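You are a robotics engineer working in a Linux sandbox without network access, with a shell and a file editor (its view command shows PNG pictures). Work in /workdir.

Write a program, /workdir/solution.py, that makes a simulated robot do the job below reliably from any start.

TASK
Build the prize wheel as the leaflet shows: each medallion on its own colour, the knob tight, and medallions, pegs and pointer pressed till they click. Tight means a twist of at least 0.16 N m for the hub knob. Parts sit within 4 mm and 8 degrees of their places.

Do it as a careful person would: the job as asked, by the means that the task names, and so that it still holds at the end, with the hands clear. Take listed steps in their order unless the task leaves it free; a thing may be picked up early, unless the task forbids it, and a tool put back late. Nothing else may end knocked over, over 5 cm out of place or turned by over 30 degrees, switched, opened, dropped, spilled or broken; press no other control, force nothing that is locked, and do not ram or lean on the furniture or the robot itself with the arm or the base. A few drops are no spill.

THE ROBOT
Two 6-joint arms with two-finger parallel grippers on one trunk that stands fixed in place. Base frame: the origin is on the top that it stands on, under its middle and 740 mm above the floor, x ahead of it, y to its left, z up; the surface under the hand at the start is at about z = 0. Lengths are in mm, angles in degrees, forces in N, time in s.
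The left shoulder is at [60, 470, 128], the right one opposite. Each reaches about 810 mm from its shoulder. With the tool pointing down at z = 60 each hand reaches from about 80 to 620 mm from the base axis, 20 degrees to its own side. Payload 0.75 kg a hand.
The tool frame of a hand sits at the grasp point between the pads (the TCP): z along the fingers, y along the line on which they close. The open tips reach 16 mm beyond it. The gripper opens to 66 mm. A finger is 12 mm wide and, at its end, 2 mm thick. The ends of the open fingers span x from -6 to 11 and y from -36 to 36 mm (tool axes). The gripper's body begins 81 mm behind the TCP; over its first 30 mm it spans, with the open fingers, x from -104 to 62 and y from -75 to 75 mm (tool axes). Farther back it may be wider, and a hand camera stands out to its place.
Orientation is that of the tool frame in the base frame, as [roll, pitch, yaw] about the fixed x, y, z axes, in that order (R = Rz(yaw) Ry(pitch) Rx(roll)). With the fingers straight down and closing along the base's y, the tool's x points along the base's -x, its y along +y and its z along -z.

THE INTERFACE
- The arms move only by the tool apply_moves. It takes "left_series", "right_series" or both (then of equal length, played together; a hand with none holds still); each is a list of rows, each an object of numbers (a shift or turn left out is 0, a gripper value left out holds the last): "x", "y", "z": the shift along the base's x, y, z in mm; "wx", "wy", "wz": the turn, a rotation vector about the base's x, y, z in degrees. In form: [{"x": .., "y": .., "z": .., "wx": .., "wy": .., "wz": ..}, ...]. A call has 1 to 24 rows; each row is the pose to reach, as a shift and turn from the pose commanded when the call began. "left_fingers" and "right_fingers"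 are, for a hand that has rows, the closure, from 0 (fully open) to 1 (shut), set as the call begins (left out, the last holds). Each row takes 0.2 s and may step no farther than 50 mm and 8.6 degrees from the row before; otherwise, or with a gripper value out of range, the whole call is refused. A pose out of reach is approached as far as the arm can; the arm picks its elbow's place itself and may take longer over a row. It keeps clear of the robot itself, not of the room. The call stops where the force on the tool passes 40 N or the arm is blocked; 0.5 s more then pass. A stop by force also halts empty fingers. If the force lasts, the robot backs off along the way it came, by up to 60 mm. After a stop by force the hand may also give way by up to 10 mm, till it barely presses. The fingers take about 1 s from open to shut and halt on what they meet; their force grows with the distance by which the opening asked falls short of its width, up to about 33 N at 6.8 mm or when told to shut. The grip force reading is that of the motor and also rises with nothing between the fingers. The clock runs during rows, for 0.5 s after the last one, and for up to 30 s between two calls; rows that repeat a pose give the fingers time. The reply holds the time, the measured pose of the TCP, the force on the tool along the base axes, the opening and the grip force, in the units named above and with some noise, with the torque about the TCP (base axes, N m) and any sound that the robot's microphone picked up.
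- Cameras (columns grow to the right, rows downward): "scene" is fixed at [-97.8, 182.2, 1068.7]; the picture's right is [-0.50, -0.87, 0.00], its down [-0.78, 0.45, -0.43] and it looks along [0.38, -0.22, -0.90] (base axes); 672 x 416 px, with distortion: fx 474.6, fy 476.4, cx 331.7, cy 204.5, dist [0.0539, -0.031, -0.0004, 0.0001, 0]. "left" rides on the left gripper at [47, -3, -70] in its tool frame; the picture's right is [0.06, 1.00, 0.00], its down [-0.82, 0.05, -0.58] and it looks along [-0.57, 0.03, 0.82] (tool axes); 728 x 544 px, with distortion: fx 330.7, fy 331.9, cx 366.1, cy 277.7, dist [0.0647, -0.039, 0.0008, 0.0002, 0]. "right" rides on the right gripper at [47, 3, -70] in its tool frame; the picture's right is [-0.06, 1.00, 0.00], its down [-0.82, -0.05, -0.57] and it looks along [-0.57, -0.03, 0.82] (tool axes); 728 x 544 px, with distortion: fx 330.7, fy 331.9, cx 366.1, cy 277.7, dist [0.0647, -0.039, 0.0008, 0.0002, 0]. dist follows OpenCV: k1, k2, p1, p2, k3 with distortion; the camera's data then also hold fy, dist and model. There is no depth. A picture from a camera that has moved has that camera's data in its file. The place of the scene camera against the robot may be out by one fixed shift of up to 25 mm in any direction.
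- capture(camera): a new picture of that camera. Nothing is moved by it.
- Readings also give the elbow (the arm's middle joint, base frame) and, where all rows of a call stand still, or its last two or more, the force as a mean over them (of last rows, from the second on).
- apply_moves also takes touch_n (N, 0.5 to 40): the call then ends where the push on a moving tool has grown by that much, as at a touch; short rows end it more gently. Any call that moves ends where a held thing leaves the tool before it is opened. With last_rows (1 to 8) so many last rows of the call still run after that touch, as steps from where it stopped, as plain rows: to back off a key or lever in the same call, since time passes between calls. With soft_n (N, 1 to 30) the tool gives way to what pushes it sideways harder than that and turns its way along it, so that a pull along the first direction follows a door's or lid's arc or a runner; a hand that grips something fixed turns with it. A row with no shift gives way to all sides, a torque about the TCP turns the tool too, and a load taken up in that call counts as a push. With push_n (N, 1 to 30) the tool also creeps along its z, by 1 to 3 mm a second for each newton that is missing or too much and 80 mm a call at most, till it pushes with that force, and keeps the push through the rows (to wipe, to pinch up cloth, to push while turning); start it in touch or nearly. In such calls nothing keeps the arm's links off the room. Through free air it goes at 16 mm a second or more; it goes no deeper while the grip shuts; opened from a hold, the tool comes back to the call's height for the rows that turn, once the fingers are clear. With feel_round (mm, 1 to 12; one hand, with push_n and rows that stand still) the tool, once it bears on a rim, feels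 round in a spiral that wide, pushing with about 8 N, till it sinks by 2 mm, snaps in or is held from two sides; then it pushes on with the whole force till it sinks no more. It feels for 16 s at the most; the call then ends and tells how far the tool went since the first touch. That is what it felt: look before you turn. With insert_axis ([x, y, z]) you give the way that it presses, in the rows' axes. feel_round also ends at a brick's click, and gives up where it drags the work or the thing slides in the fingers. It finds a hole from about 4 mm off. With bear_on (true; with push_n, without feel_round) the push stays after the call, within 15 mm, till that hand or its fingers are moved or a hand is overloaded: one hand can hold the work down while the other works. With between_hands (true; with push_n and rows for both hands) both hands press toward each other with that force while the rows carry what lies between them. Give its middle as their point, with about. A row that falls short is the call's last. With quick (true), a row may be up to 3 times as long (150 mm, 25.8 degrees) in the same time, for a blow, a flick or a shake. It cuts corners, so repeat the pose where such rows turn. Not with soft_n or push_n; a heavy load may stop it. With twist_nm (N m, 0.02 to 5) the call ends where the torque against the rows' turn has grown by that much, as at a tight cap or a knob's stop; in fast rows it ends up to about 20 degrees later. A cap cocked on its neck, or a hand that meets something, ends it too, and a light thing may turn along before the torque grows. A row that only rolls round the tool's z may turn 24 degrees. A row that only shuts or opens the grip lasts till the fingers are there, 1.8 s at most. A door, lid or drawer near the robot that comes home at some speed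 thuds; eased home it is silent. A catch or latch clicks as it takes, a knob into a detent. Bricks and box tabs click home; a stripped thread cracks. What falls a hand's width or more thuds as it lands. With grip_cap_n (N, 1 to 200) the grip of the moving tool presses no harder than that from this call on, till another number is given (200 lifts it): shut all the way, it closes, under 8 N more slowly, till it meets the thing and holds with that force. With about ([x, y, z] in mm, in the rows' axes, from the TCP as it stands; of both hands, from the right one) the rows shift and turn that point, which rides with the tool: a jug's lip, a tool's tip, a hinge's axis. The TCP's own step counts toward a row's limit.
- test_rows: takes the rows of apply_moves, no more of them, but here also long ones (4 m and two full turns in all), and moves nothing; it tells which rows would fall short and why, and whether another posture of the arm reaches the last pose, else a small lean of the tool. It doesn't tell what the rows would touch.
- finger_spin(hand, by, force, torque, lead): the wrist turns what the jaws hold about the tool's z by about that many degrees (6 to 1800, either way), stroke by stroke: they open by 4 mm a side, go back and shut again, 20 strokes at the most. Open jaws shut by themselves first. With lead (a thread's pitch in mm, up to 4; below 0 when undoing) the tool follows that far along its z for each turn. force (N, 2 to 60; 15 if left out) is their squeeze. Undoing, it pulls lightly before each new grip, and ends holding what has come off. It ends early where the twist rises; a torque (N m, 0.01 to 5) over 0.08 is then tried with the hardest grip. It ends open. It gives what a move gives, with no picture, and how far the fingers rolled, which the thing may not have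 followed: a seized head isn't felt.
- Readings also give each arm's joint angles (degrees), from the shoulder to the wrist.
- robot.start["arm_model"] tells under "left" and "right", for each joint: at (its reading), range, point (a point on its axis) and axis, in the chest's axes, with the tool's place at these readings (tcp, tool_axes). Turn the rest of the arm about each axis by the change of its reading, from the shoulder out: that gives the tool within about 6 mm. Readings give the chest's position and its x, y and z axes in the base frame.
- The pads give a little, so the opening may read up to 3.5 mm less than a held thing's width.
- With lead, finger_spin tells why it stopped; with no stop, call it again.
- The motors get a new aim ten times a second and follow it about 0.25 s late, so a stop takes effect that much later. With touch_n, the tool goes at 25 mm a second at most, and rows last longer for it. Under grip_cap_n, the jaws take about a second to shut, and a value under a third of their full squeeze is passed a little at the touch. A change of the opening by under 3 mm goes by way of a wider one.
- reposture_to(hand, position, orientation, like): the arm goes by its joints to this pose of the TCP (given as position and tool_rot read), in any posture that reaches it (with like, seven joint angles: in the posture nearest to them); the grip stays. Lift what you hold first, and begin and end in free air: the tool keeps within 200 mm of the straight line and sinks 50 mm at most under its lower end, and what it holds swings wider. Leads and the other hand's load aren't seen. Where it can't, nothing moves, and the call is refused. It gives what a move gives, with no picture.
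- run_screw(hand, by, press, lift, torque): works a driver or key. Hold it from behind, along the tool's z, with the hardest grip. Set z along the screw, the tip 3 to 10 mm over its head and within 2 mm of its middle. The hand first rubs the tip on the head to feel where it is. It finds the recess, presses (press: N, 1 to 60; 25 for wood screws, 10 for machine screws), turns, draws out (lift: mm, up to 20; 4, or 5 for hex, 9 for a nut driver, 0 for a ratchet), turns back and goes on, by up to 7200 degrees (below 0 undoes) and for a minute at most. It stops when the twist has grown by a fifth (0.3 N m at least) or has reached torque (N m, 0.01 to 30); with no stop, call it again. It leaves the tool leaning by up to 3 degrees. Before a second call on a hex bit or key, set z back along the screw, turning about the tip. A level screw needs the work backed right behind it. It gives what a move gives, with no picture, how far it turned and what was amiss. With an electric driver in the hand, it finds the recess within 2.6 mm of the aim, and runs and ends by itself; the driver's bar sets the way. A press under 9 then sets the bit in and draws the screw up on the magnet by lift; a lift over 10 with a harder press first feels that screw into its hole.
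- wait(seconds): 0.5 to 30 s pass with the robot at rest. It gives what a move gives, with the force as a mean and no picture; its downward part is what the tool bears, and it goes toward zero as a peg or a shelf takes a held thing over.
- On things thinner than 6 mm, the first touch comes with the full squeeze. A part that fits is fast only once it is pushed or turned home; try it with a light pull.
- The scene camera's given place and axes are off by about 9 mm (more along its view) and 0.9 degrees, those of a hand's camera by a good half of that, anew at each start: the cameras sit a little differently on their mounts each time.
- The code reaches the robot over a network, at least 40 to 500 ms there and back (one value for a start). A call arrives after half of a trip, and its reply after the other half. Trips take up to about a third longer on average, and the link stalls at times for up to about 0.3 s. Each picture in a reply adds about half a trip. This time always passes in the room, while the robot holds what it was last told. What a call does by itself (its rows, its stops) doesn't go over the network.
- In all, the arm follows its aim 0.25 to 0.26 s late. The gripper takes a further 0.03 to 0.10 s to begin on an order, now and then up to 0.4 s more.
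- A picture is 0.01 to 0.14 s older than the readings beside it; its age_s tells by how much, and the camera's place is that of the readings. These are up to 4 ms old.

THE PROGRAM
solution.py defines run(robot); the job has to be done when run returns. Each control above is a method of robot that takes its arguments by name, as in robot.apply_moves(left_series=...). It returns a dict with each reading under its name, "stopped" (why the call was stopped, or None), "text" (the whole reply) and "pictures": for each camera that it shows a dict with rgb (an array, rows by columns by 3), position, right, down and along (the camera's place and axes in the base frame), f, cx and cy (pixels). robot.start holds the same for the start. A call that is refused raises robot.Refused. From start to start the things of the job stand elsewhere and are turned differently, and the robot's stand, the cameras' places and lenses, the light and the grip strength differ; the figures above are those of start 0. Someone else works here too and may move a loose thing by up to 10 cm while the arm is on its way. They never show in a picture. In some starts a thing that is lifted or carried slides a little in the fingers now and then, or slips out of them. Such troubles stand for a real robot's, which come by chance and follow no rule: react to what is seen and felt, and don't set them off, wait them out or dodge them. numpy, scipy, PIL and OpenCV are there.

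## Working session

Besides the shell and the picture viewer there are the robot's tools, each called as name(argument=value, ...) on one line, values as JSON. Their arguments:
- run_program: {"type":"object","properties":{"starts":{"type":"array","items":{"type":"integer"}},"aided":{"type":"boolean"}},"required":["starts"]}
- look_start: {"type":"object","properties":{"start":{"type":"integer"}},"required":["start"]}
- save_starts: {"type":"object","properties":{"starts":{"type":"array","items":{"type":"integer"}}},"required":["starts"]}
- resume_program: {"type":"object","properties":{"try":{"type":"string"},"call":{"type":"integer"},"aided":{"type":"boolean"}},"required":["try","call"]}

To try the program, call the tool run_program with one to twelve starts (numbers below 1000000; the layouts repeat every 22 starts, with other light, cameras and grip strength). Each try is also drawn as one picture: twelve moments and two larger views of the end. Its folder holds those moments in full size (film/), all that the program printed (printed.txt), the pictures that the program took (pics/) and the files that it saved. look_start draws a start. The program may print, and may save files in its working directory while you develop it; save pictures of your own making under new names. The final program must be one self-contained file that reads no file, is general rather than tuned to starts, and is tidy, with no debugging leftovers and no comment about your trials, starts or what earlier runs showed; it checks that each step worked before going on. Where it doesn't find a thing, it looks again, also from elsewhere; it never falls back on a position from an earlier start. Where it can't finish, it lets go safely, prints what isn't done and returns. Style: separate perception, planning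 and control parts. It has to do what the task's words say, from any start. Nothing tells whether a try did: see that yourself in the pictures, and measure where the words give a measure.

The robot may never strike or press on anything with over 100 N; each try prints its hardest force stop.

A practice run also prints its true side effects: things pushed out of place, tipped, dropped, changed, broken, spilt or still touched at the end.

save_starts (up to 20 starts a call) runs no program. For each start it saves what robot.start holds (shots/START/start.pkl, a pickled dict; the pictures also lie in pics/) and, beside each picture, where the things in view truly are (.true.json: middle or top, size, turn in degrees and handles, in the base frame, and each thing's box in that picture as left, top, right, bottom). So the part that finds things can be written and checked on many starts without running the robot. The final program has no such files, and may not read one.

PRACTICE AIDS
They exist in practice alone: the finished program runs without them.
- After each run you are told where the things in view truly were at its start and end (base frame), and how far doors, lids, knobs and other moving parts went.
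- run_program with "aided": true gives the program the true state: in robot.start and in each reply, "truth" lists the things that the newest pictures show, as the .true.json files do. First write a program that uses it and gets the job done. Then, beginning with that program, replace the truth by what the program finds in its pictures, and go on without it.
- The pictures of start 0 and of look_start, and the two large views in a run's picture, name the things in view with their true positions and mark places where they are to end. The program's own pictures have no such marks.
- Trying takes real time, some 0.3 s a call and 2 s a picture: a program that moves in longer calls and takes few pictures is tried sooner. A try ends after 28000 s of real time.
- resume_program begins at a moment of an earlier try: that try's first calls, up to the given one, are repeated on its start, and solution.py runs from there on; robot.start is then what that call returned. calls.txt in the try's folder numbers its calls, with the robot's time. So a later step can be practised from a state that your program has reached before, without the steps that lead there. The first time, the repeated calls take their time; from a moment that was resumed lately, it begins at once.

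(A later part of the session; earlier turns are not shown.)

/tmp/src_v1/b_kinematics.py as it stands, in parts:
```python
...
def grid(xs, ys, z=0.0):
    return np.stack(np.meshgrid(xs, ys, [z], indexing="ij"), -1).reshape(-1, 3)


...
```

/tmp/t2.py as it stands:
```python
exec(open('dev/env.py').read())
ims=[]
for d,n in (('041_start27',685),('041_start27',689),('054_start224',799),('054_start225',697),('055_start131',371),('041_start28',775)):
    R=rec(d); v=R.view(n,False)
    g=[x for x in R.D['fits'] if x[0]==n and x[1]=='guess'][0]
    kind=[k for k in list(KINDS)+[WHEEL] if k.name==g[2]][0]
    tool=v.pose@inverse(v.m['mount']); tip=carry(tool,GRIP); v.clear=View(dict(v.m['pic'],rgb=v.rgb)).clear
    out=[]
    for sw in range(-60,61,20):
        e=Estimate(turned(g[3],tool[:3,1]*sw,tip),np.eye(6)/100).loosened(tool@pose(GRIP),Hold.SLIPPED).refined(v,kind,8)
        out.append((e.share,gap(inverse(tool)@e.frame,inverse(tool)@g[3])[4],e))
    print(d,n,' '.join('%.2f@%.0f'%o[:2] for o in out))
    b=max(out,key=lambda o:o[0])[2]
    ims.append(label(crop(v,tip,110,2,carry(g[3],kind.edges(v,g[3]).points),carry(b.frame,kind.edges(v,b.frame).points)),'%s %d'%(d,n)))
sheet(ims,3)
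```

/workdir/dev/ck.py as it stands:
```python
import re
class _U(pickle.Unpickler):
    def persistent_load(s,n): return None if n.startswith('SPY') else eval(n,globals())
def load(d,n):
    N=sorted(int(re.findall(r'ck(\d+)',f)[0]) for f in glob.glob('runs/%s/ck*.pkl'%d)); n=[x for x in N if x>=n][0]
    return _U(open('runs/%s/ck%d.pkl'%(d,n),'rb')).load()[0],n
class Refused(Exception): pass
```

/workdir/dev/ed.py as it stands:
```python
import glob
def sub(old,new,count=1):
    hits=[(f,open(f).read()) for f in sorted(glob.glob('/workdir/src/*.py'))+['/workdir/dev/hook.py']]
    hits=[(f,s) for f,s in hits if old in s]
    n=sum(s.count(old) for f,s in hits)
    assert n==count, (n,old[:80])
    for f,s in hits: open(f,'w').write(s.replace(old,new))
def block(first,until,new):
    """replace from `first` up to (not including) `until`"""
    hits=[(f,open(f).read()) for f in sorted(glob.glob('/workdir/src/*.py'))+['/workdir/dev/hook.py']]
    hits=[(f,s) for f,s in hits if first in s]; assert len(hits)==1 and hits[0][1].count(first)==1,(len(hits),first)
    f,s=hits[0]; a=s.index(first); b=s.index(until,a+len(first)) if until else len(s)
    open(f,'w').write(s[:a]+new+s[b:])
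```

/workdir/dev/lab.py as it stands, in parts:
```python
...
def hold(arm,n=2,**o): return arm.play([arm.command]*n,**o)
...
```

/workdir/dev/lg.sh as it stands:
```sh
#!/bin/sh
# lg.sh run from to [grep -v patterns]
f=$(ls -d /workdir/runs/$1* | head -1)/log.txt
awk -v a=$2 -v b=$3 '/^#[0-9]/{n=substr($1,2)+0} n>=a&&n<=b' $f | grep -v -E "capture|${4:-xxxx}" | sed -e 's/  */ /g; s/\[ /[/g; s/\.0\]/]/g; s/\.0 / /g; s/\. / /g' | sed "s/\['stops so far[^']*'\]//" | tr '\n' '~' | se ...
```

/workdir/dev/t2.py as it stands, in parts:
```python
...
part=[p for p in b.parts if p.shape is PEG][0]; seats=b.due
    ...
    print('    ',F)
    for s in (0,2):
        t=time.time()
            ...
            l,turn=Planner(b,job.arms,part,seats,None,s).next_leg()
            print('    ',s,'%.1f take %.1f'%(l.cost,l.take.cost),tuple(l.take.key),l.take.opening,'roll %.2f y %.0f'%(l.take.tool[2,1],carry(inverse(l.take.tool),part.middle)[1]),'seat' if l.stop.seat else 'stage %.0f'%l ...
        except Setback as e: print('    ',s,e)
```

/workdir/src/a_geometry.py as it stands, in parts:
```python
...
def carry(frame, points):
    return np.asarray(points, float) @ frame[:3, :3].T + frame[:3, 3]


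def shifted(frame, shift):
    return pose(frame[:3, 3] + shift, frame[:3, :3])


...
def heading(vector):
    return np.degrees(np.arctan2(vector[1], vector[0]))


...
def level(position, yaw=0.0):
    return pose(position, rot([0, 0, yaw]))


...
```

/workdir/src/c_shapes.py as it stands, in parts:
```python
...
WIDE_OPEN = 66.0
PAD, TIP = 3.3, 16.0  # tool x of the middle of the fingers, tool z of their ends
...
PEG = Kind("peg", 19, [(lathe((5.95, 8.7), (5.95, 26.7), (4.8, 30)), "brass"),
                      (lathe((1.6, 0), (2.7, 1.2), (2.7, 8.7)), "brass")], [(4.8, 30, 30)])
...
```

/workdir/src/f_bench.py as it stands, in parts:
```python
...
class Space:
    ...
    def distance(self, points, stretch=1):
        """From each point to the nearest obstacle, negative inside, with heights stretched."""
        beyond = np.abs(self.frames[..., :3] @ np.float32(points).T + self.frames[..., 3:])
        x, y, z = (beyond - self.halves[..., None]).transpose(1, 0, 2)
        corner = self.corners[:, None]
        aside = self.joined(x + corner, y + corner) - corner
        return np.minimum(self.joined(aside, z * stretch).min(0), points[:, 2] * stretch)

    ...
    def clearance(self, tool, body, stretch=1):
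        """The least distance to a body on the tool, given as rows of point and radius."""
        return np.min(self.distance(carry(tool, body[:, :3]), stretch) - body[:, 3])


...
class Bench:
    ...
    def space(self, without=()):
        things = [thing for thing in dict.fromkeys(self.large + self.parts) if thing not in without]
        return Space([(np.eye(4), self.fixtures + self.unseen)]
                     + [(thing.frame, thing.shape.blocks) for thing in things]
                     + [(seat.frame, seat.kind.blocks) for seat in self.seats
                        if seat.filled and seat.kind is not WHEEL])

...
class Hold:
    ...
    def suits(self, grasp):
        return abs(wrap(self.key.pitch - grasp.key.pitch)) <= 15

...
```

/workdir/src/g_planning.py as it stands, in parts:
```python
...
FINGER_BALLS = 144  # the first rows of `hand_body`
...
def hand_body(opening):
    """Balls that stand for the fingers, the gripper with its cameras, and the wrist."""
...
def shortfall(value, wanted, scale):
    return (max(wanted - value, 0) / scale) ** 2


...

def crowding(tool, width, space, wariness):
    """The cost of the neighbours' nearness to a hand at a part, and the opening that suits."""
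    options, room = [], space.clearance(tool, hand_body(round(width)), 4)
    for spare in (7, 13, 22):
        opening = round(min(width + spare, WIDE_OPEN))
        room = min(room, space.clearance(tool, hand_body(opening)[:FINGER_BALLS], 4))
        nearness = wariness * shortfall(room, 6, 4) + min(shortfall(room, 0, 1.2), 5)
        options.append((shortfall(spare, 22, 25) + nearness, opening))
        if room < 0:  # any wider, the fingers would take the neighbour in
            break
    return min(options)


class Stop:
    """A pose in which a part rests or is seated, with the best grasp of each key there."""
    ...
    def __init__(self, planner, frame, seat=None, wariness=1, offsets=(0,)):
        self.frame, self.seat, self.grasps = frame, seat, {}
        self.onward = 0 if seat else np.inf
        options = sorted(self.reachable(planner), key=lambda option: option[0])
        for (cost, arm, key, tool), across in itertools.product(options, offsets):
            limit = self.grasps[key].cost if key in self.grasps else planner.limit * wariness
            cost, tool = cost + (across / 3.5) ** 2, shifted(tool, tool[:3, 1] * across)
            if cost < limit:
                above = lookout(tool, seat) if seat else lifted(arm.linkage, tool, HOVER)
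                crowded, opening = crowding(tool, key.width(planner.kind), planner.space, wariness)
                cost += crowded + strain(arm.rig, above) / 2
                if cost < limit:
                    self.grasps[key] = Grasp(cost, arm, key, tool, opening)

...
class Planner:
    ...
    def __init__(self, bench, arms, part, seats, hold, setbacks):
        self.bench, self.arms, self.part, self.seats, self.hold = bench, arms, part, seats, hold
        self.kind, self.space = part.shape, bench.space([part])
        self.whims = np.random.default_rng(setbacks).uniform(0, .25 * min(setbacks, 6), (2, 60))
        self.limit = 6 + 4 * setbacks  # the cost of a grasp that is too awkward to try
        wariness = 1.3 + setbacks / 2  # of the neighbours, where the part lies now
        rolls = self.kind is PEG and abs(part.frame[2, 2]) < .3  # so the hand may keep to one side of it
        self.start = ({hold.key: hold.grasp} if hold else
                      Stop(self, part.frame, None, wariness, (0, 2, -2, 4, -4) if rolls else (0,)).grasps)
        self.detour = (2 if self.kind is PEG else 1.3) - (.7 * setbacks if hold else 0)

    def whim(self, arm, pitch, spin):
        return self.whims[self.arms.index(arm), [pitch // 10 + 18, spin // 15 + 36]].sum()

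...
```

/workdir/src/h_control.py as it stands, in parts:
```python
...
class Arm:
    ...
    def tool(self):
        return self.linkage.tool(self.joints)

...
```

View /workdir/out/a.png

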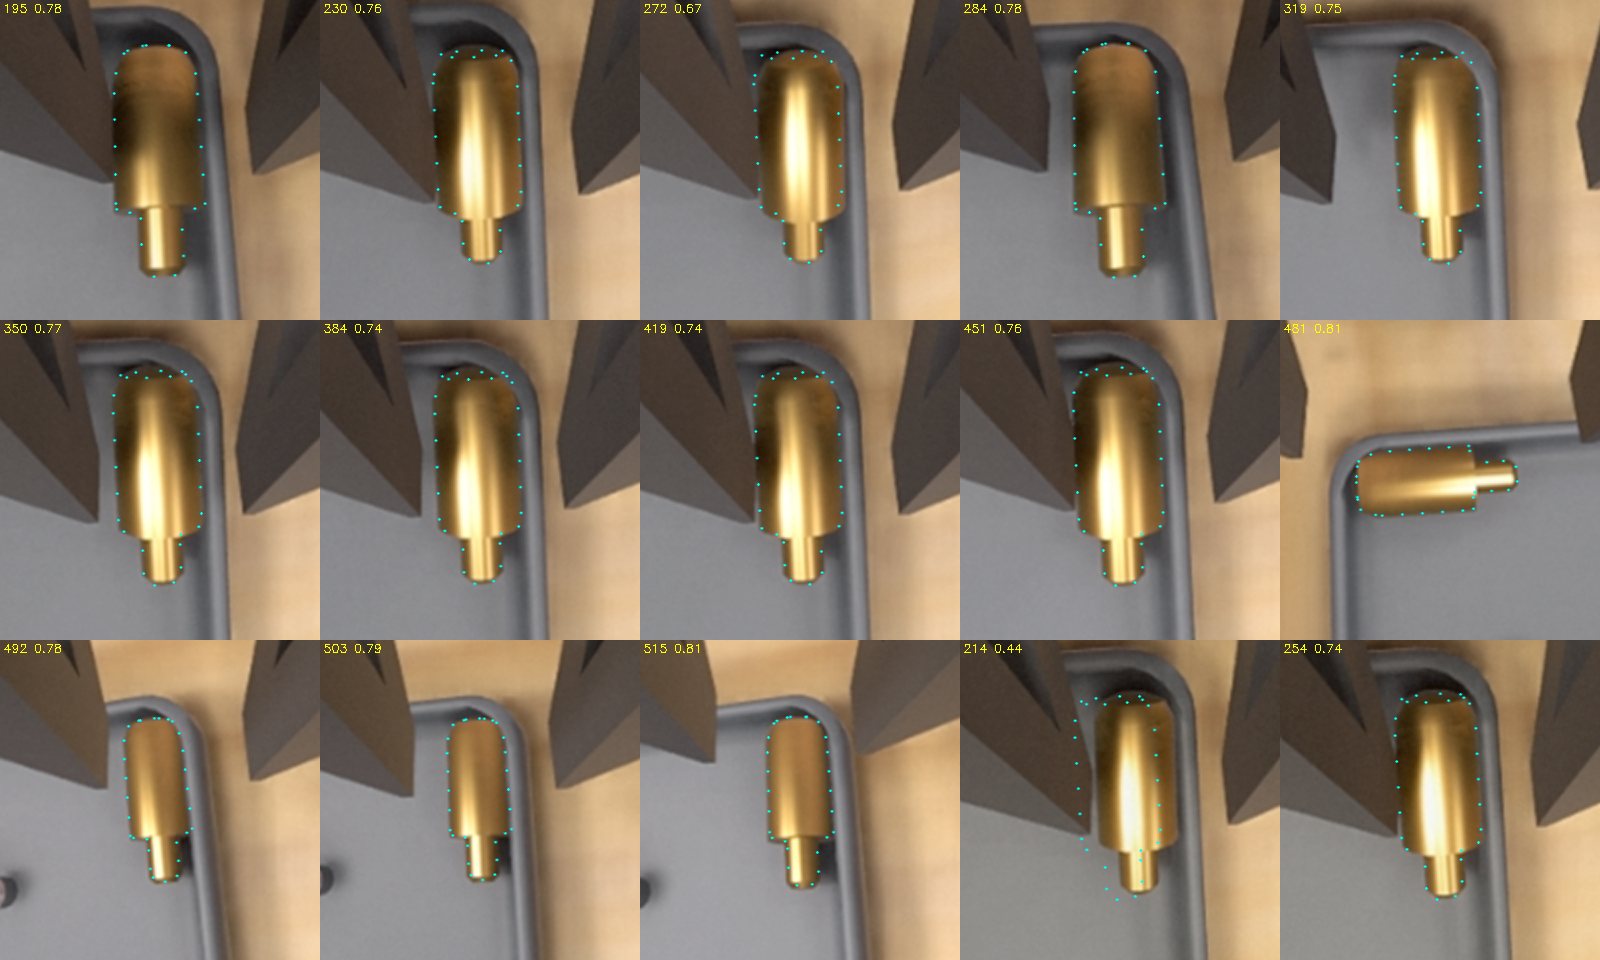

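```bash
cd /workdir; grep -n -A5 "^def grid" src/a_geometry.py; python - <<'E'
exec(open('/workdir/dev/ed.py').read())
block('def crowding(','    return min(options)','''def crowding(tool, width, space, wariness):
    """The cost of the neighbours' nearness to a hand at a part, and the opening that suits."""
    tips = grid([PAD], np.outer([1, -1], np.arange(-4, 12) + width / 2).ravel(), TIP)
    span = np.abs(tips[space.distance(carry(tool, tips)) < 0, 1]).min(initial=np.inf)  # to what is between them
    options, room = [], space.clearance(tool, hand_body(round(width)), 4)
    for spare in (7, 13, 22):
        opening = round(min(width + spare, WIDE_OPEN))
        room = min(room, span - opening / 2 - 2, space.clearance(tool, hand_body(opening)[:FINGER_BALLS], 4))
        nearness = wariness * shortfall(room, 6, 4) + min(shortfall(room, 0, 1.2), 4)
        options.append((shortfall(spare, 22, 25) + nearness, opening))
''')
block('''        wariness = 1.3 + setbacks / 2''','''        self.detour =''','''        self.start = {hold.key: hold.grasp} if hold else self.origin(1.3 + setbacks / 2).grasps
''')
sub('''    def whim(self, arm, pitch, spin):''','''    def origin(self, wariness):
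        """The stop where the part is now. A lying peg rolls, so the hand may keep to one side of it."""
        frame = self.part.frame
        if self.kind is PEG and abs(frame[2, 2]) < .3:
            return Stop(self, frame @ level((0, 0, 0), heading(frame[2])), None, wariness, (0, 2, -2, 4, -4))
        return Stop(self, frame, None, wariness)

    def whim(self, arm, pitch, spin):''')
sub('planner.limit * wariness','planner.limit * wariness ** 3')
E
python dev/t2.py | tail -n +2
```

```text
orig [0. 0. 0.]
     {(0, 8): '2.2@-90', (0, 0): '3.7@-120', (90, 4): '7.2@90', (90, 0): '9.9@90'}
     0 10.2 take 2.2 ('right', -90, 0, 0, -8) 19 roll 0.00 y 2 stage 0 [118.  58.   6.] 10.5s
     2 13.5 take 3.3 ('right', -90, 0, 0, -8) 19 roll 0.00 y 2 stage 0 [118.  58.   6.] 10.3s
orig-2 [0. 0. 0.]
     {(0, 8): '3.3@-90', (0, 0): '5.0@-120', (90, 4): '9.5@90', (90, 0): '10.7@-90'}
     0 11.3 take 3.3 ('right', -90, 0, 0, -8) 19 roll 0.00 y 4 stage 0 [118.  58.   6.] 8.2s
     2 14.7 take 4.6 ('right', -90, 0, 0, -8) 19 roll 0.00 y 4 stage 0 [118.  58.   6.] 10.8s
orig+2 [0. 0. 0.]
     {(0, 8): '1.7@-90', (0, 0): '2.5@-120', (90, 4): '5.4@-90', (90, 0): '11.6@90'}
     0 9.1 take 3.2 ('right', -70, 0, 0, 0) 19 roll 0.00 y 2 stage 0 [118.  58.   6.] 8.4s
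     2 12.9 take 2.8 ('right', -90, 0, 0, -8) 19 roll 0.00 y 0 stage 0 [118.  58.   6.] 11.1s
rim [0. 0. 0.]
     {(90, 4): '1.4@-90', (90, 0): '3.8@-90', (0, 0): '8.1@130', (0, 8): '9.8@-90'}
     0 8.1 take 1.4 ('right', -90, 0, 90, -4) 52 roll 0.00 y -0 stage 0 [97.  8.  6.] 10.1s
     2 11.1 take 2.5 ('right', -90, 0, 90, -4) 52 roll 0.00 y -0 stage 0 [118.  58.   6.] 12.4s
rim15 [0. 0. 0.]
     {(90, 4): '4.2@90', (0, 8): '6.3@-90', (90, 0): '7.2@90', (0, 0): '7.3@-110'}
     0 10.8 take 4.2 ('right', -90, 0, 90, -4) 37 roll 0.00 y 2 stage 0 [97.  8.  6.] 10.4s
     2 15.0 take 6.4 ('right', -90, 0, 90, -4) 37 roll 0.00 y 2 stage 0 [118.  58.   6.] 12.3s
rim-2 [2. 0. 0.]
     {(90, 4): '1.4@-90', (90, 0): '3.8@-90', (0, 0): '8.1@130', (0, 8): '9.8@-90'}
     0 8.1 take 1.4 ('right', -90, 0, 90, -4) 52 roll 0.00 y -0 stage 0 [97.  8.  6.] 10.3s
     2 11.1 take 2.5 ('right', -90, 0, 90, -4) 52 roll 0.00 y -0 stage 0 [118.  58.   6.] 11.6s
rim-5 [5. 0. 0.]
     {(90, 4): '1.4@-90', (90, 0): '3.8@-90', (0, 0): '8.1@130', (0, 8): '9.8@-90'}
     0 8.1 take 1.4 ('right', -90, 0, 90, -4) 52 roll 0.00 y 0 stage 0 [97.  8.  6.] 7.8s
     2 11.1 take 2.5 ('right', -90, 0, 90, -4) 52 roll 0.00 y 0 stage 0 [118.  58.   6.] 10.3s
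far rim [0. 0. 0.]
     {(90, 4): '1.4@-90', (90, 0): '3.7@-90', (0, 0): '8.0@-130', (0, 8): '9.9@-90'}
     0 7.9 take 1.4 ('right', -90, 0, 90, 4) 52 roll 0.00 y 0 stage 0 [97. 22.  6.] 7.9s
     2 11.1 take 2.4 ('right', -90, 0, 90, 4) 52 roll 0.00 y 0 stage 0 [97. 22.  6.] 10.1s
side [0. 0. 0.]
     {(90, 4): '1.4@90', (90, 0): '3.8@90', (0, 0): '7.9@-130', (0, 8): '9.8@-90'}
     0 8.0 take 1.5 ('right', -90, 0, 90, 4) 52 roll 0.00 y 0 stage 0 [97. 22.  6.] 9.5s
     2 11.2 take 2.5 ('right', -90, 0, 90, 4) 52 roll 0.00 y 0 stage 0 [97. 22.  6.] 11.3s
L12 [0. 0. 0.]
     {(0, 0): '4.1@-90', (90, 0): '4.7@90', (0, 8): '4.8@-90', (90, 4): '5.0@90'}
     0 9.7 take 4.4 ('right', 80, 0, 0, 0) 19 roll -0.00 y 4 stage 0 [ 95. -15.   6.] 9.5s
     2 14.0 take 6.5 ('right', 80, 0, 0, 0) 19 roll -0.00 y 4 stage 0 [ 95. -15.   6.] 11.1s
L12+2 [0. 0. 0.]
     {(90, 0): '4.7@90', (90, 4): '5.0@90', (0, 0): '7.9@-90', (0, 8): '8.5@-90'}
     0 10.9 take 4.7 ('right', -90, 0, 90, 0) 37 roll 0.00 y 4 stage 0 [97. 22.  6.] 8.6s
     2 15.5 take 7.1 ('right', -90, 0, 90, 0) 37 roll 0.00 y 4 stage 0 [97. 22.  6.] 9.2s
L12-2 [0. 0. 0.]
     {(0, 0): '2.7@-90', (0, 8): '3.3@-90', (90, 0): '4.7@90', (90, 4): '5.0@90'}
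     0 8.2 take 2.9 ('right', 80, 0, 0, 0) 19 roll -0.00 y 4 stage 0 [ 95. -15.   6.] 8.5s
     2 11.4 take 3.9 ('right', 80, 0, 0, 0) 19 roll -0.00 y 4 stage 0 [ 95. -15.   6.] 11.7s
L12 touch [0. 1. 0.]
     {(90, 4): '5.0@90', (90, 0): '5.4@90', (0, 0): '7.9@-130', (0, 8): '9.8@-90'}
     0 11.3 take 8.3 ('right', 50, 0, 0, 0) 34 roll 0.26 y -5 stage 1 [110. -15.   0.] 9.1s
     2 15.0 take 11.5 ('right', -40, 0, 0, 0) 34 roll -0.26 y 5 stage 1 [ 455. -300.    0.] 10.5s
corner [-1.  0.  0.]
     {(0, 0): '8.0@-130', (90, 0): '9.7@-90', (0, 8): '9.9@-90', (90, 4): '10.0@-90'}
     0 11.2 take 8.3 ('right', 50, 0, 0, 0) 25 roll 0.26 y -5 stage 1 [110. -15.   0.] 10.4s
     2 15.3 take 11.3 ('right', 50, 0, 0, 0) 25 roll 0.26 y -5 stage 1 [110. -15.   0.] 12.1s
outside [-3.  0.  0.]
     {(90, 4): '1.6@-90', (90, 0): '4.6@-90', (0, 0): '11.1@-90', (0, 8): '11.7@-90'}
     0 8.1 take 1.6 ('right', -90, 0, 90, 4) 52 roll 0.00 y 0 stage 0 [97. 22.  6.] 8.8s
     2 11.1 take 2.4 ('right', -90, 0, 90, 4) 52 roll 0.00 y 0 stage 0 [97. 22.  6.] 10.6s
```

```bash
cd /workdir; python - <<'E'
exec(open('/workdir/dev/ed.py').read())
sub('tips = grid([PAD], np','tips = grid([PAD - 5, PAD + 5], np')
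sub('planner.limit * wariness ** 3','planner.limit * wariness')
sub('shifted(tool, tool[:3, 1] * across)','shifted(tool, tool[:3, 1] * [across, across, 0])')
E
sed -i "s/for name,f in \[.*('far rim',lay(50,104,90)),('side',lay(134,0,0)),/for name,f in [('orig',f0),('rim',lay(0,-104,90)),('c2',lay(135,95,180)),('c3',lay(134,95,180)),('c4',lay(133,95,180)),/; s/for s in (0,2):/for s in (0,1,2,4):/; s/carry(inverse(l.take.tool),part.middle)\[1\])/carry(inverse(l.take.tool),part.middle)[1]),carry(inverse(T)@l.take.tool,GRIP).round()/" dev/t2.py; python dev/t2.py | tail -n +2
```

```text
orig [0. 0. 0.]
     {(0, 8): '2.2@-90', (0, 0): '3.7@-120', (90, 4): '7.2@90'}
     0 10.2 take 2.2 ('right', -90, 0, 0, -8) 19 roll 0.00 y 2 [ -3. -93.  10.] stage 0 [118.  58.   6.] 10.7s
     1 12.1 take 2.7 ('right', -90, 0, 0, -8) 19 roll 0.00 y 2 [ -3. -93.  10.] stage 0 [118.  58.   6.] 8.7s
     2 13.5 take 3.3 ('right', -90, 0, 0, -8) 19 roll 0.00 y 2 [ -3. -93.  10.] stage 0 [118.  58.   6.] 12.0s
     4 16.7 take 4.8 ('right', -90, 0, 0, -8) 19 roll 0.00 y 2 [ -3. -93.  10.] stage 0 [118.  58.   6.] 13.2s
rim [0. 0. 0.]
     {(90, 4): '1.4@-90', (90, 0): '3.8@-90'}
     0 8.1 take 1.4 ('right', -90, 0, 90, -4) 52 roll 0.00 y -0 [  -0. -100.   11.] stage 0 [97.  8.  6.] 10.0s
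     1 9.6 take 2.0 ('right', 90, 0, 90, 4) 52 roll 0.00 y 0 [   0. -100.   11.] stage 0 [97. 22.  6.] 11.5s
     2 11.1 take 2.5 ('right', -90, 0, 90, -4) 52 roll 0.00 y -0 [  -0. -100.   11.] stage 0 [118.  58.   6.] 12.0s
     4 13.7 take 3.7 ('right', -90, 0, 90, -4) 52 roll 0.00 y -0 [  -0. -100.   11.] stage 0 [118.  58.   6.] 13.5s
c2 [0. 1. 0.]
     {}
     0 no hand can take the peg to its seat
     1 17.5 take 14.2 ('right', 50, 0, 0, 0) 19 roll -0.00 y -2 [132.  99.  13.] stage 1 [125.  45.   0.] 11.0s
     2 20.9 take 13.4 ('right', 80, 0, 0, 0) 19 roll -0.00 y -4 [130.  99.  11.] stage 0 [ 95. -15.   6.] 12.8s
     4 26.1 take 15.5 ('right', 90, 0, 0, 0) 19 roll -0.50 y 3 [134.  99.  16.] stage 0 [ 95. -15.   6.] 11.3s
c3 [0. 0. 0.]
     {}
     0 no hand can take the peg to its seat
     1 17.5 take 14.2 ('right', 50, 0, 0, 0) 19 roll -0.00 y -2 [132.  99.  13.] stage 1 [125.  45.   0.] 11.4s
     2 20.9 take 13.4 ('right', 80, 0, 0, 0) 19 roll -0.00 y -4 [130.  99.  11.] stage 0 [ 95. -15.   6.] 12.4s
     4 26.1 take 15.5 ('right', 90, 0, 0, 0) 19 roll -0.50 y 3 [134.  99.  16.] stage 0 [ 95. -15.   6.] 9.6s
c4 [0. 0. 0.]
     {}
     0 no hand can take the peg to its seat
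     1 16.9 take 13.5 ('right', 50, 0, 0, 0) 19 roll -0.00 y -2 [131.  99.  13.] stage 1 [125.  45.   0.] 8.3s
     2 20.0 take 16.4 ('right', -40, 0, 0, 0) 19 roll 0.00 y 2 [131.  99.  13.] stage 1 [ 455. -300.    0.] 10.0s
     4 25.1 take 21.1 ('right', -40, 0, 0, 0) 19 roll 0.00 y 2 [131.  99.  13.] stage 1 [125.  45.   0.] 9.0s
L12 [0. 0. 0.]
     {(0, 0): '4.1@-90', (90, 0): '4.7@90', (0, 8): '4.8@-90', (90, 4): '5.0@90'}
     0 9.7 take 4.4 ('right', 80, 0, 0, 0) 19 roll -0.00 y 4 [126.  87.  11.] stage 0 [ 95. -15.   6.] 6.8s
     1 12.0 take 5.6 ('right', 70, 0, 0, 0) 19 roll -0.00 y 4 [126.  87.  12.] stage 0 [ 95. -15.   6.] 7.8s
     2 13.9 take 10.3 ('right', -40, 0, 0, 0) 19 roll -0.26 y -2 [126.  87.  15.] stage 1 [ 455. -300.    0.] 7.7s
     4 16.5 take 12.4 ('right', -40, 0, 0, 0) 19 roll -0.26 y -2 [126.  87.  15.] stage 1 [125.  45.   0.] 9.3s
L12+2 [0. 0. 0.]
     {(90, 0): '4.7@90', (90, 4): '5.0@90'}
     0 10.9 take 4.7 ('right', -90, 0, 90, 0) 37 roll 0.00 y 4 [132.  87.  11.] stage 0 [97. 22.  6.] 6.9s
     1 12.9 take 5.8 ('right', 90, 0, 90, 0) 37 roll 0.00 y -4 [132.  87.  12.] stage 0 [97. 22.  6.] 7.0s
     2 15.5 take 7.1 ('right', -90, 0, 90, 0) 37 roll 0.00 y 4 [132.  87.  12.] stage 0 [97. 22.  6.] 8.1s
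     4 19.5 take 9.3 ('right', 90, 0, 90, 0) 37 roll 0.00 y -4 [132.  87.  11.] stage 0 [ 97. -22.   6.] 9.2s
L12-2 [0. 0. 0.]
     {(0, 0): '2.7@-90', (0, 8): '3.3@-90', (90, 0): '4.7@90', (90, 4): '5.0@90'}
     0 8.2 take 2.9 ('right', 80, 0, 0, 0) 19 roll -0.00 y 4 [124.  87.  11.] stage 0 [ 95. -15.   6.] 9.2s
     1 10.2 take 3.7 ('right', 80, 0, 0, 0) 19 roll -0.00 y 4 [124.  87.  11.] stage 0 [ 95. -15.   6.] 11.5s
     2 11.4 take 3.9 ('right', 80, 0, 0, 0) 19 roll -0.00 y 4 [124.  87.  11.] stage 0 [ 95. -15.   6.] 11.8s
     4 13.1 take 9.1 ('right', -40, 0, 0, 0) 19 roll -0.26 y -2 [124.  87.  15.] stage 1 [125.  45.   0.] 13.0s
L12 touch [0. 1. 0.]
     {(90, 4): '5.0@90', (90, 0): '5.4@90'}
     0 11.5 take 5.1 ('right', -90, 0, 90, 4) 37 roll 0.00 y 4 [130.  87.  11.] stage 0 [97. 22.  6.] 11.0s
     1 13.6 take 6.1 ('right', 90, 0, 90, -4) 37 roll 0.00 y -4 [130.  87.  12.] stage 0 [97. 22.  6.] 14.3s
     2 16.1 take 7.4 ('right', -90, 0, 90, 4) 37 roll 0.00 y 4 [130.  87.  12.] stage 0 [97. 22.  6.] 13.1s
     4 20.2 take 9.6 ('right', 90, 0, 90, -4) 37 roll 0.00 y -4 [130.  87.  11.] stage 0 [ 97. -22.   6.] 13.0s
corner [-1.  0.  0.]
     {}
     0 no hand can take the peg to its seat
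     1 17.7 take 14.3 ('right', 50, 0, 0, 0) 19 roll -0.00 y 2 [129. 102.  13.] stage 1 [125.  45.   0.] 10.7s
     2 20.9 take 13.4 ('right', 80, 0, 0, 0) 19 roll -0.00 y 4 [129. 100.  11.] stage 0 [ 95. -15.   6.] 13.0s
     4 26.4 take 15.8 ('right', 90, 0, 0, 0) 19 roll 0.50 y -3 [129. 104.  16.] stage 0 [ 95. -15.   6.] 13.1s
outside [-3.  0.  0.]
     {(90, 4): '1.6@-90'}
     0 8.1 take 1.6 ('right', -90, 0, 90, 4) 52 roll 0.00 y 0 [  -0. -125.    8.] stage 0 [97. 22.  6.] 10.8s
     1 9.5 take 2.0 ('right', 90, 0, 90, -4) 52 roll 0.00 y 0 [  -0. -125.    8.] stage 0 [97. 22.  6.] 11.5s
     2 11.1 take 2.4 ('right', -90, 0, 90, 4) 52 roll 0.00 y 0 [  -0. -125.    8.] stage 0 [97. 22.  6.] 13.8s
     4 14.1 take 3.5 ('right', 90, 0, 90, -4) 52 roll 0.00 y 0 [  -0. -125.    8.] stage 0 [ 97. -22.   6.] 14.5s
```

```bash
cd /workdir; ls; ls src dev; wc -l src/*; cat dev/final.sh; cat dev/build.sh
```

```text
dev
out
pics
runs
shots
solution.py
src
start0
dev:
an1.py
an10.py
an11.py
an12.py
an13.py
an14.py
an15.py
an16.py
an17.py
an18.py
an19.py
an2.py
an20.py
an21.py
an22.py
an23.py
an24.py
an25.py
an26.py
an27.py
an28.py
an29.py
an3.py
an30.py
an31.py
an4.py
an40.py
an41.py
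an42.py
an43.py
an44.py
an45.py
an46.py
an47.py
an48.py
an49.py
an5.py
an50.py
an51.py
an52.py
an53.py
an54.py
an55.py
an56.py
an6.py
an60.py
an61.py
an62.py
an63.py
an7.py
an8.py
an9.py
b1.py
b2.py
b3.py
build.sh
ck.py
col1.py
col2.py
col3.py
det1.py
det2.py
det3.py
ed.py
endsheet.py
env.py
final.sh
hook.py
lab.py
lc.sh
lg.sh
lib0.py
ls.sh
mo.py
mont.py
mont2.py
mv.py
pf.py
pl1.py
plot.py
pv.py
src_v1
src_v2
st1.py
st2.py
st3.py
surv2.py
t1.py
t2.py
t3.py
tr.py
vis0.py
vis1.py
x1.py
x10.py
x11.py
x12.py
x13.py
x14.py
x15.py
x16.py
x2.py
x3.py
x4.py
x5.py
x6.py
x7.py
x8.py
x9.py

src:
a_geometry.py
b_kinematics.py
c_shapes.py
d_vision.py
e_parts.py
f_bench.py
g_planning.py
h_control.py
i_job.py
   107 src/a_geometry.py
    96 src/b_kinematics.py
   258 src/c_shapes.py
   434 src/d_vision.py
   190 src/e_parts.py
   387 src/f_bench.py
   436 src/g_planning.py
   202 src/h_control.py
   587 src/i_job.py
  2697 total
#!/bin/sh
cd /workdir; cat src/*.py | grep -v '# DEV' > solution.py; python3 -c "import solution"; grep -n 'trace\|DEV' solution.py; wc -l solution.py
#!/bin/sh
cd /workdir; cat src/*.py dev/hook.py "$@" > solution.py; python3 -c "import solution"
```

```bash
cd /workdir; diff -r /tmp/src_v1 src | head -400
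```

```text
diff -r /tmp/src_v1/a_geometry.py src/a_geometry.py
11a12
> from typing import NamedTuple
diff -r /tmp/src_v1/c_shapes.py src/c_shapes.py
83,84c83,84
<             self.blocks += [Block(pose([side * (half_x - 2), 0, 0]), 3, half_y, rim + 1, 3),
<                             Block(pose([0, side * (half_y - 2), 0]), half_x, 3, rim + 1, 3)]
---
>             self.blocks += [Block(pose([side * (half_x - 1.5), 0, 0]), 2.5, half_y, rim + 1, 2.5),
>                             Block(pose([0, side * (half_y - 1.5), 0]), half_x, 2.5, rim + 1, 2.5)]
diff -r /tmp/src_v1/f_bench.py src/f_bench.py
11a12,16
> class Surprise(Setback):
>     """A closer look calls for a new plan."""
>     weight = .5
> 
> 
268a274,283
>     def disentangle(self, part):
>         """Shifts a lying part, which may be seen a little off, out of what it seems to overlap."""
>         def cost(shift):
>             return length(shift) - 10 * min(space.distance(flanks + shift, 4).min(), 0)
> 
>         space, corners = self.space([part]), carry(part.frame, part.shape.corners)
>         flanks = corners[corners[:, 2] > part.middle[2] - 2]
>         if abs(part.frame[2, 2]) < .3:
>             part.frame = shifted(part.frame, min(grid(range(-5, 6), range(-5, 6)), key=cost))
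> 
325,326c340,341
<         axis, pinched = frame[:3, 2], carry(frame, UP * part.shape.pinch)
<         clamped = turned(frame, swing(axis, axis * [1, 0, 1]), pinched)
---
>         axis, pinched = frame[:3, 2], carry(frame, grasp.key.pinch(part.shape))
>         clamped = turned(frame, swing(axis, axis * ([0, 1, 0] if grasp.key.twist else [1, 0, 1])), pinched)
331c346
<         return self.arm.holds(self.part.shape)
---
>         return self.arm.holds(self.grasp.key.width(self.part.shape))
336,338c351,352
<         side, pitch, spin = self.grasp.key
<         actual = heading(self.frame[[2, 0], 2] * -1)
<         return side, round(actual, -1) if abs(wrap(actual - pitch)) > 16 else pitch, spin
---
>         key, pitch = self.grasp.key, heading(self.frame[[2, 0], 2] * -1)
>         return key if key.twist or abs(wrap(pitch - key.pitch)) <= 16 else key._replace(pitch=round(pitch, -1))
346c360
<         return abs(wrap(self.key[1] - grasp.key[1])) <= 15
---
>         return abs(wrap(self.key.pitch - grasp.key.pitch)) <= 15
diff -r /tmp/src_v1/g_planning.py src/g_planning.py
187a188,203
> class Key(NamedTuple):
>     """How a hand holds a part. A twist to its two ends, or a shift aside from its usual pinch, is a
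>     makeshift that gets a lying peg out of a cramped spot."""
>     side: str
>     pitch: float
>     spin: float
>     twist: float
>     aside: float
> 
>     def width(self, kind):
>         return kind.height if self.twist else 2 * kind.radius
> 
>     def pinch(self, kind):
>         return UP * (kind.height / 2 if self.twist else kind.pinch)
> 
> 
190c206
<     """A pose of a hand at a part. Grasps with the same key hold the part alike."""
---
>     """A pose of a hand at a part."""
193c209
<     key: tuple
---
>     key: Key
216c232
< def crowding(tool, kind, space):
---
> def crowding(tool, width, space, wariness):
218c234,236
<     options, room = [], space.clearance(tool, hand_body(round(2 * kind.radius)), 4)
---
>     tips = grid([PAD - 5, PAD + 5], np.outer([1, -1], np.arange(-4, 12) + width / 2).ravel(), TIP)
>     span = np.abs(tips[space.distance(carry(tool, tips)) < 0, 1]).min(initial=np.inf)  # to what is between them
>     options, room = [], space.clearance(tool, hand_body(round(width)), 4)
220,222c238,241
<         opening = round(min(2 * kind.radius + spare, WIDE_OPEN))
<         room = min(room, space.clearance(tool, hand_body(opening)[:FINGER_BALLS], 4))
<         options.append((shortfall(spare, 22, 25) + shortfall(room, 6, 4), opening))
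---
>         opening = round(min(width + spare, WIDE_OPEN))
>         room = min(room, span - opening / 2 - 2, space.clearance(tool, hand_body(opening)[:FINGER_BALLS], 4))
>         nearness = wariness * shortfall(room, 6, 4) + min(shortfall(room, 0, 1.2), 4)
>         options.append((shortfall(spare, 22, 25) + nearness, opening))
229,230c248,252
<     ATTITUDES = [(pitch, spin, hand_axes(spin, pitch))
<                  for pitch in range(-180, 180, 10) for spin in range(0, 360, 15)]
---
>     MAKESHIFTS = [(0, -8), (0, 8), (90, -4), (90, 0), (90, 4)]
>     ATTITUDES = [(pitch, spin, twist, aside, hand_axes(spin, pitch) @ rot(UP * twist))
>                  for twist, aside in [(0, 0), *MAKESHIFTS]
>                  for pitch in ((-90, 90) if twist or aside else range(-180, 180, 10))
>                  for spin in range(0, 360, 15)]
232c254
<     def __init__(self, planner, frame, seat=None):
---
>     def __init__(self, planner, frame, seat=None, wariness=1, offsets=(0,)):
235,237c257,260
<         kind = planner.kind
<         for cost, arm, key, tool in sorted(self.reachable(planner), key=lambda option: option[0]):
<             limit = self.grasps[key].cost if key in self.grasps else planner.limit
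---
>         options = sorted(self.reachable(planner), key=lambda option: option[0])
>         for (cost, arm, key, tool), across in itertools.product(options, offsets):
>             limit = self.grasps[key].cost if key in self.grasps else planner.limit * wariness
>             cost, tool = cost + (across / 3.5) ** 2, shifted(tool, tool[:3, 1] * [across, across, 0])
240c263
<                 crowded, opening = crowding(tool, kind, planner.space)
---
>                 crowded, opening = crowding(tool, key.width(planner.kind), planner.space, wariness)
248c271
<         for pitch, spin, axes in self.ATTITUDES:
---
>         for pitch, spin, twist, aside, axes in self.ATTITUDES:
250c273,274
<             if steepness < .6 or abs(roll) > .52 or seat and kind is KNOB and pitch:
---
>             key, makeshift = Key("", pitch, spin * (kind is POINTER), twist, aside), twist / 180 + abs(aside) / 12
>             if steepness < .6 or abs(roll) > .52 or seat and kind is KNOB and pitch or makeshift and kind is not PEG:
252,254c276,279
<             tool = self.frame @ pose(UP * kind.pinch, axes) @ pose(-GRIP)
<             tool = shifted(tool, UP * max(floor + 1.5 - lowest(tool, 2 * kind.radius + 7), 0))
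<             cost = 3 * roll ** 2 + 1.5 * (1 - steepness)
---
>             tool = self.frame @ pose(key.pinch(kind), axes) @ pose([aside, 0, 0] - GRIP)
>             tool = shifted(tool, UP * max(floor + 1.5 - lowest(tool, key.width(kind) + 7), 0))
>             cost = 1.5 * (1 - steepness) + makeshift
>             cost += (50 if kind is PEG else 3) * roll ** 2  # the higher finger soon misses a thin peg
263c288
<                 yield total, arm, (arm.side, pitch, spin * (kind is POINTER)), tool
---
>                 yield total, arm, key._replace(side=arm.side), tool
284c309
<         self.start = {hold.key: hold.grasp} if hold else Stop(self, part.frame).grasps
---
>         self.start = {hold.key: hold.grasp} if hold else self.origin(1.3 + setbacks / 2).grasps
286a312,318
>     def origin(self, wariness):
>         """The stop where the part is now. A lying peg rolls, so the hand may keep to one side of it."""
>         frame = self.part.frame
>         if self.kind is PEG and abs(frame[2, 2]) < .3:
>             return Stop(self, frame @ level((0, 0, 0), heading(frame[2])), None, wariness, (0, 2, -2, 4, -4))
>         return Stop(self, frame, None, wariness)
> 
333c365
<         if min((abs(pitch) for _, pitch, _ in self.start), default=0) > 30:
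---
>         if min((abs(key.pitch) for key in self.start), default=0) > 30:
diff -r /tmp/src_v1/h_control.py src/h_control.py
57,58c57,58
<     def holds(self, kind):
<         return -4.5 < self.opening - 2 * kind.radius < .6
---
>     def holds(self, width):
>         return -4.5 < self.opening - width < .6
diff -r /tmp/src_v1/i_job.py src/i_job.py
199c199
<                 raise Setback(f"the {kind.name} lies otherwise than it seemed to")
---
>                 raise Surprise(f"the {kind.name} lies otherwise than it seemed to")
357c357
<             if not arm.holds(KNOB):
---
>             if not arm.holds(2 * KNOB.radius):
460a461,462
>         if not self.hold:
>             self.bench.disentangle(part)
501c503
<         for _ in range(2 * self.PATIENCE):
---
>         for _ in range(3 * self.PATIENCE):
506c508
<                 if action(setbacks):
---
>                 if action(int(setbacks)):
```

```bash
cd /workdir; cat dev/x16.py; dev/build.sh dev/x16.py; ls HALT 2>/dev/null; cat dev/ls.sh dev/lc.sh
```

```text
MAXSB=16
def main(job):
    job.persist(lambda s: job.orient() or True); b=job.bench; seats=b.steps[4]; T=b.tray.frame
    def near(at): return min([p for p in b.parts if p.shape is PEG],key=lambda p:length(p.middle-at))
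    def one(part,frames=None):
        box=[part]
        def act(s):
            if box[0] not in b.candidates: box[0]=near(box[0].middle)
            p=box[0]
            if frames is None: job.carry_on(p,seats,s); return True
            P=Planner(b,job.arms,p,seats,job.hold,s); P.limit=14; leg=P.cheapest(P.start,[Stop(P,f) for f in frames])
            if not leg.take: print('no way'); return True
            trace('leg',p,leg,0)
            if not job.hold: job.pick(p,leg.take)
            job.set_down(leg); return True
        checkpoint(job); job.persist(act); print('leg done',SPY.n,box[0].middle.round()); return box[0]
    lying=[p for p in b.parts if p.shape is PEG and abs(p.frame[2,2])<.5]
    lying.sort(key=lambda p:-min([g.cost for k,g in Planner(b,job.arms,p,seats,None,0).start.items() if not k.twist and not k.aside],default=99))
    for part in lying[:2]: last=one(part)
    rng=np.random.default_rng(int(SPY.start['pictures']['scene']['rgb'].sum()%1000))
    def lay(x,y,yaw,z=4): return resting(PEG,carry(T,[x,y,z]),heading(T[:,0])+yaw,90)
    last=min([p for p in b.parts if p.shape is PEG and abs(p.frame[2,2])<.5],key=lambda p:length(p.middle-last.middle),default=None)
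    if last:
        for frames in ([lay(s*134.5,y,a) for s in (1,-1) for y in (89,) for a in [rng.choice([0,180])]],):
            last=one(last,frames); job.miss(last,last.middle); last=one(last)
    job.withdraw()
#!/bin/sh
# summary log: ls.sh run [from] [to]
f=$(ls -d /workdir/runs/$1* | head -1)/log.txt
awk -v a=${2:-0} -v b=${3:-99999} '/^#[0-9]/{n=substr($1,2)+0} n>=a&&n<=b' $f | grep -E "^LEG|^SETB|heard|out of reach|passed its limit" | sed -E "s/^(#[0-9]+) .*heard: ([^']*)'.*/ \1 \2/; s/^(#[0-9]+) .*out of reach.*/ \1 OOR/; s/^(#[0-9]+) .*limit at ([0-9]+).*/ \1 STOP\2/; s/ medallion//; s/\.[0-9]([] ])/\1/g; s/ turn 0//; s/'(l|r)[a-z]*',/\1/; s/^LEG //; s/ op [0-9]+ [0-9]+//; s/; the commanded.*//" | tr '\n' '~' | sed 's/~ #/ #/g' | tr '~' '\n' | cut -c1-200
#!/bin/sh
# compact log: lc.sh run from to [exclude]
/workdir/dev/lg.sh $1 $2 $3 "PART|${4:-xxxx}" | sed -E -e 's/ t [0-9.]+ / /; s/ q \[[^]]*\]//; s/ tq [-0-9.]+//; s/^#[0-9]+ [lr] [0-9]+ .* settle /s/; s/ op [0-9.]+ +(sink|miss)/ \1/; s/sink left/L/; s/push/P/; s/\{.fingers.: /F/; s/^(#[0-9]+ [lr] [0-9]+) .*miss.*/\1 go/' | tr '\n' '~' | sed -E 's/~s\[/ s[/g; s/~ (guide|LINE|sight)/ \1/g' | tr '~' '\n' | cut -c1-330
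```

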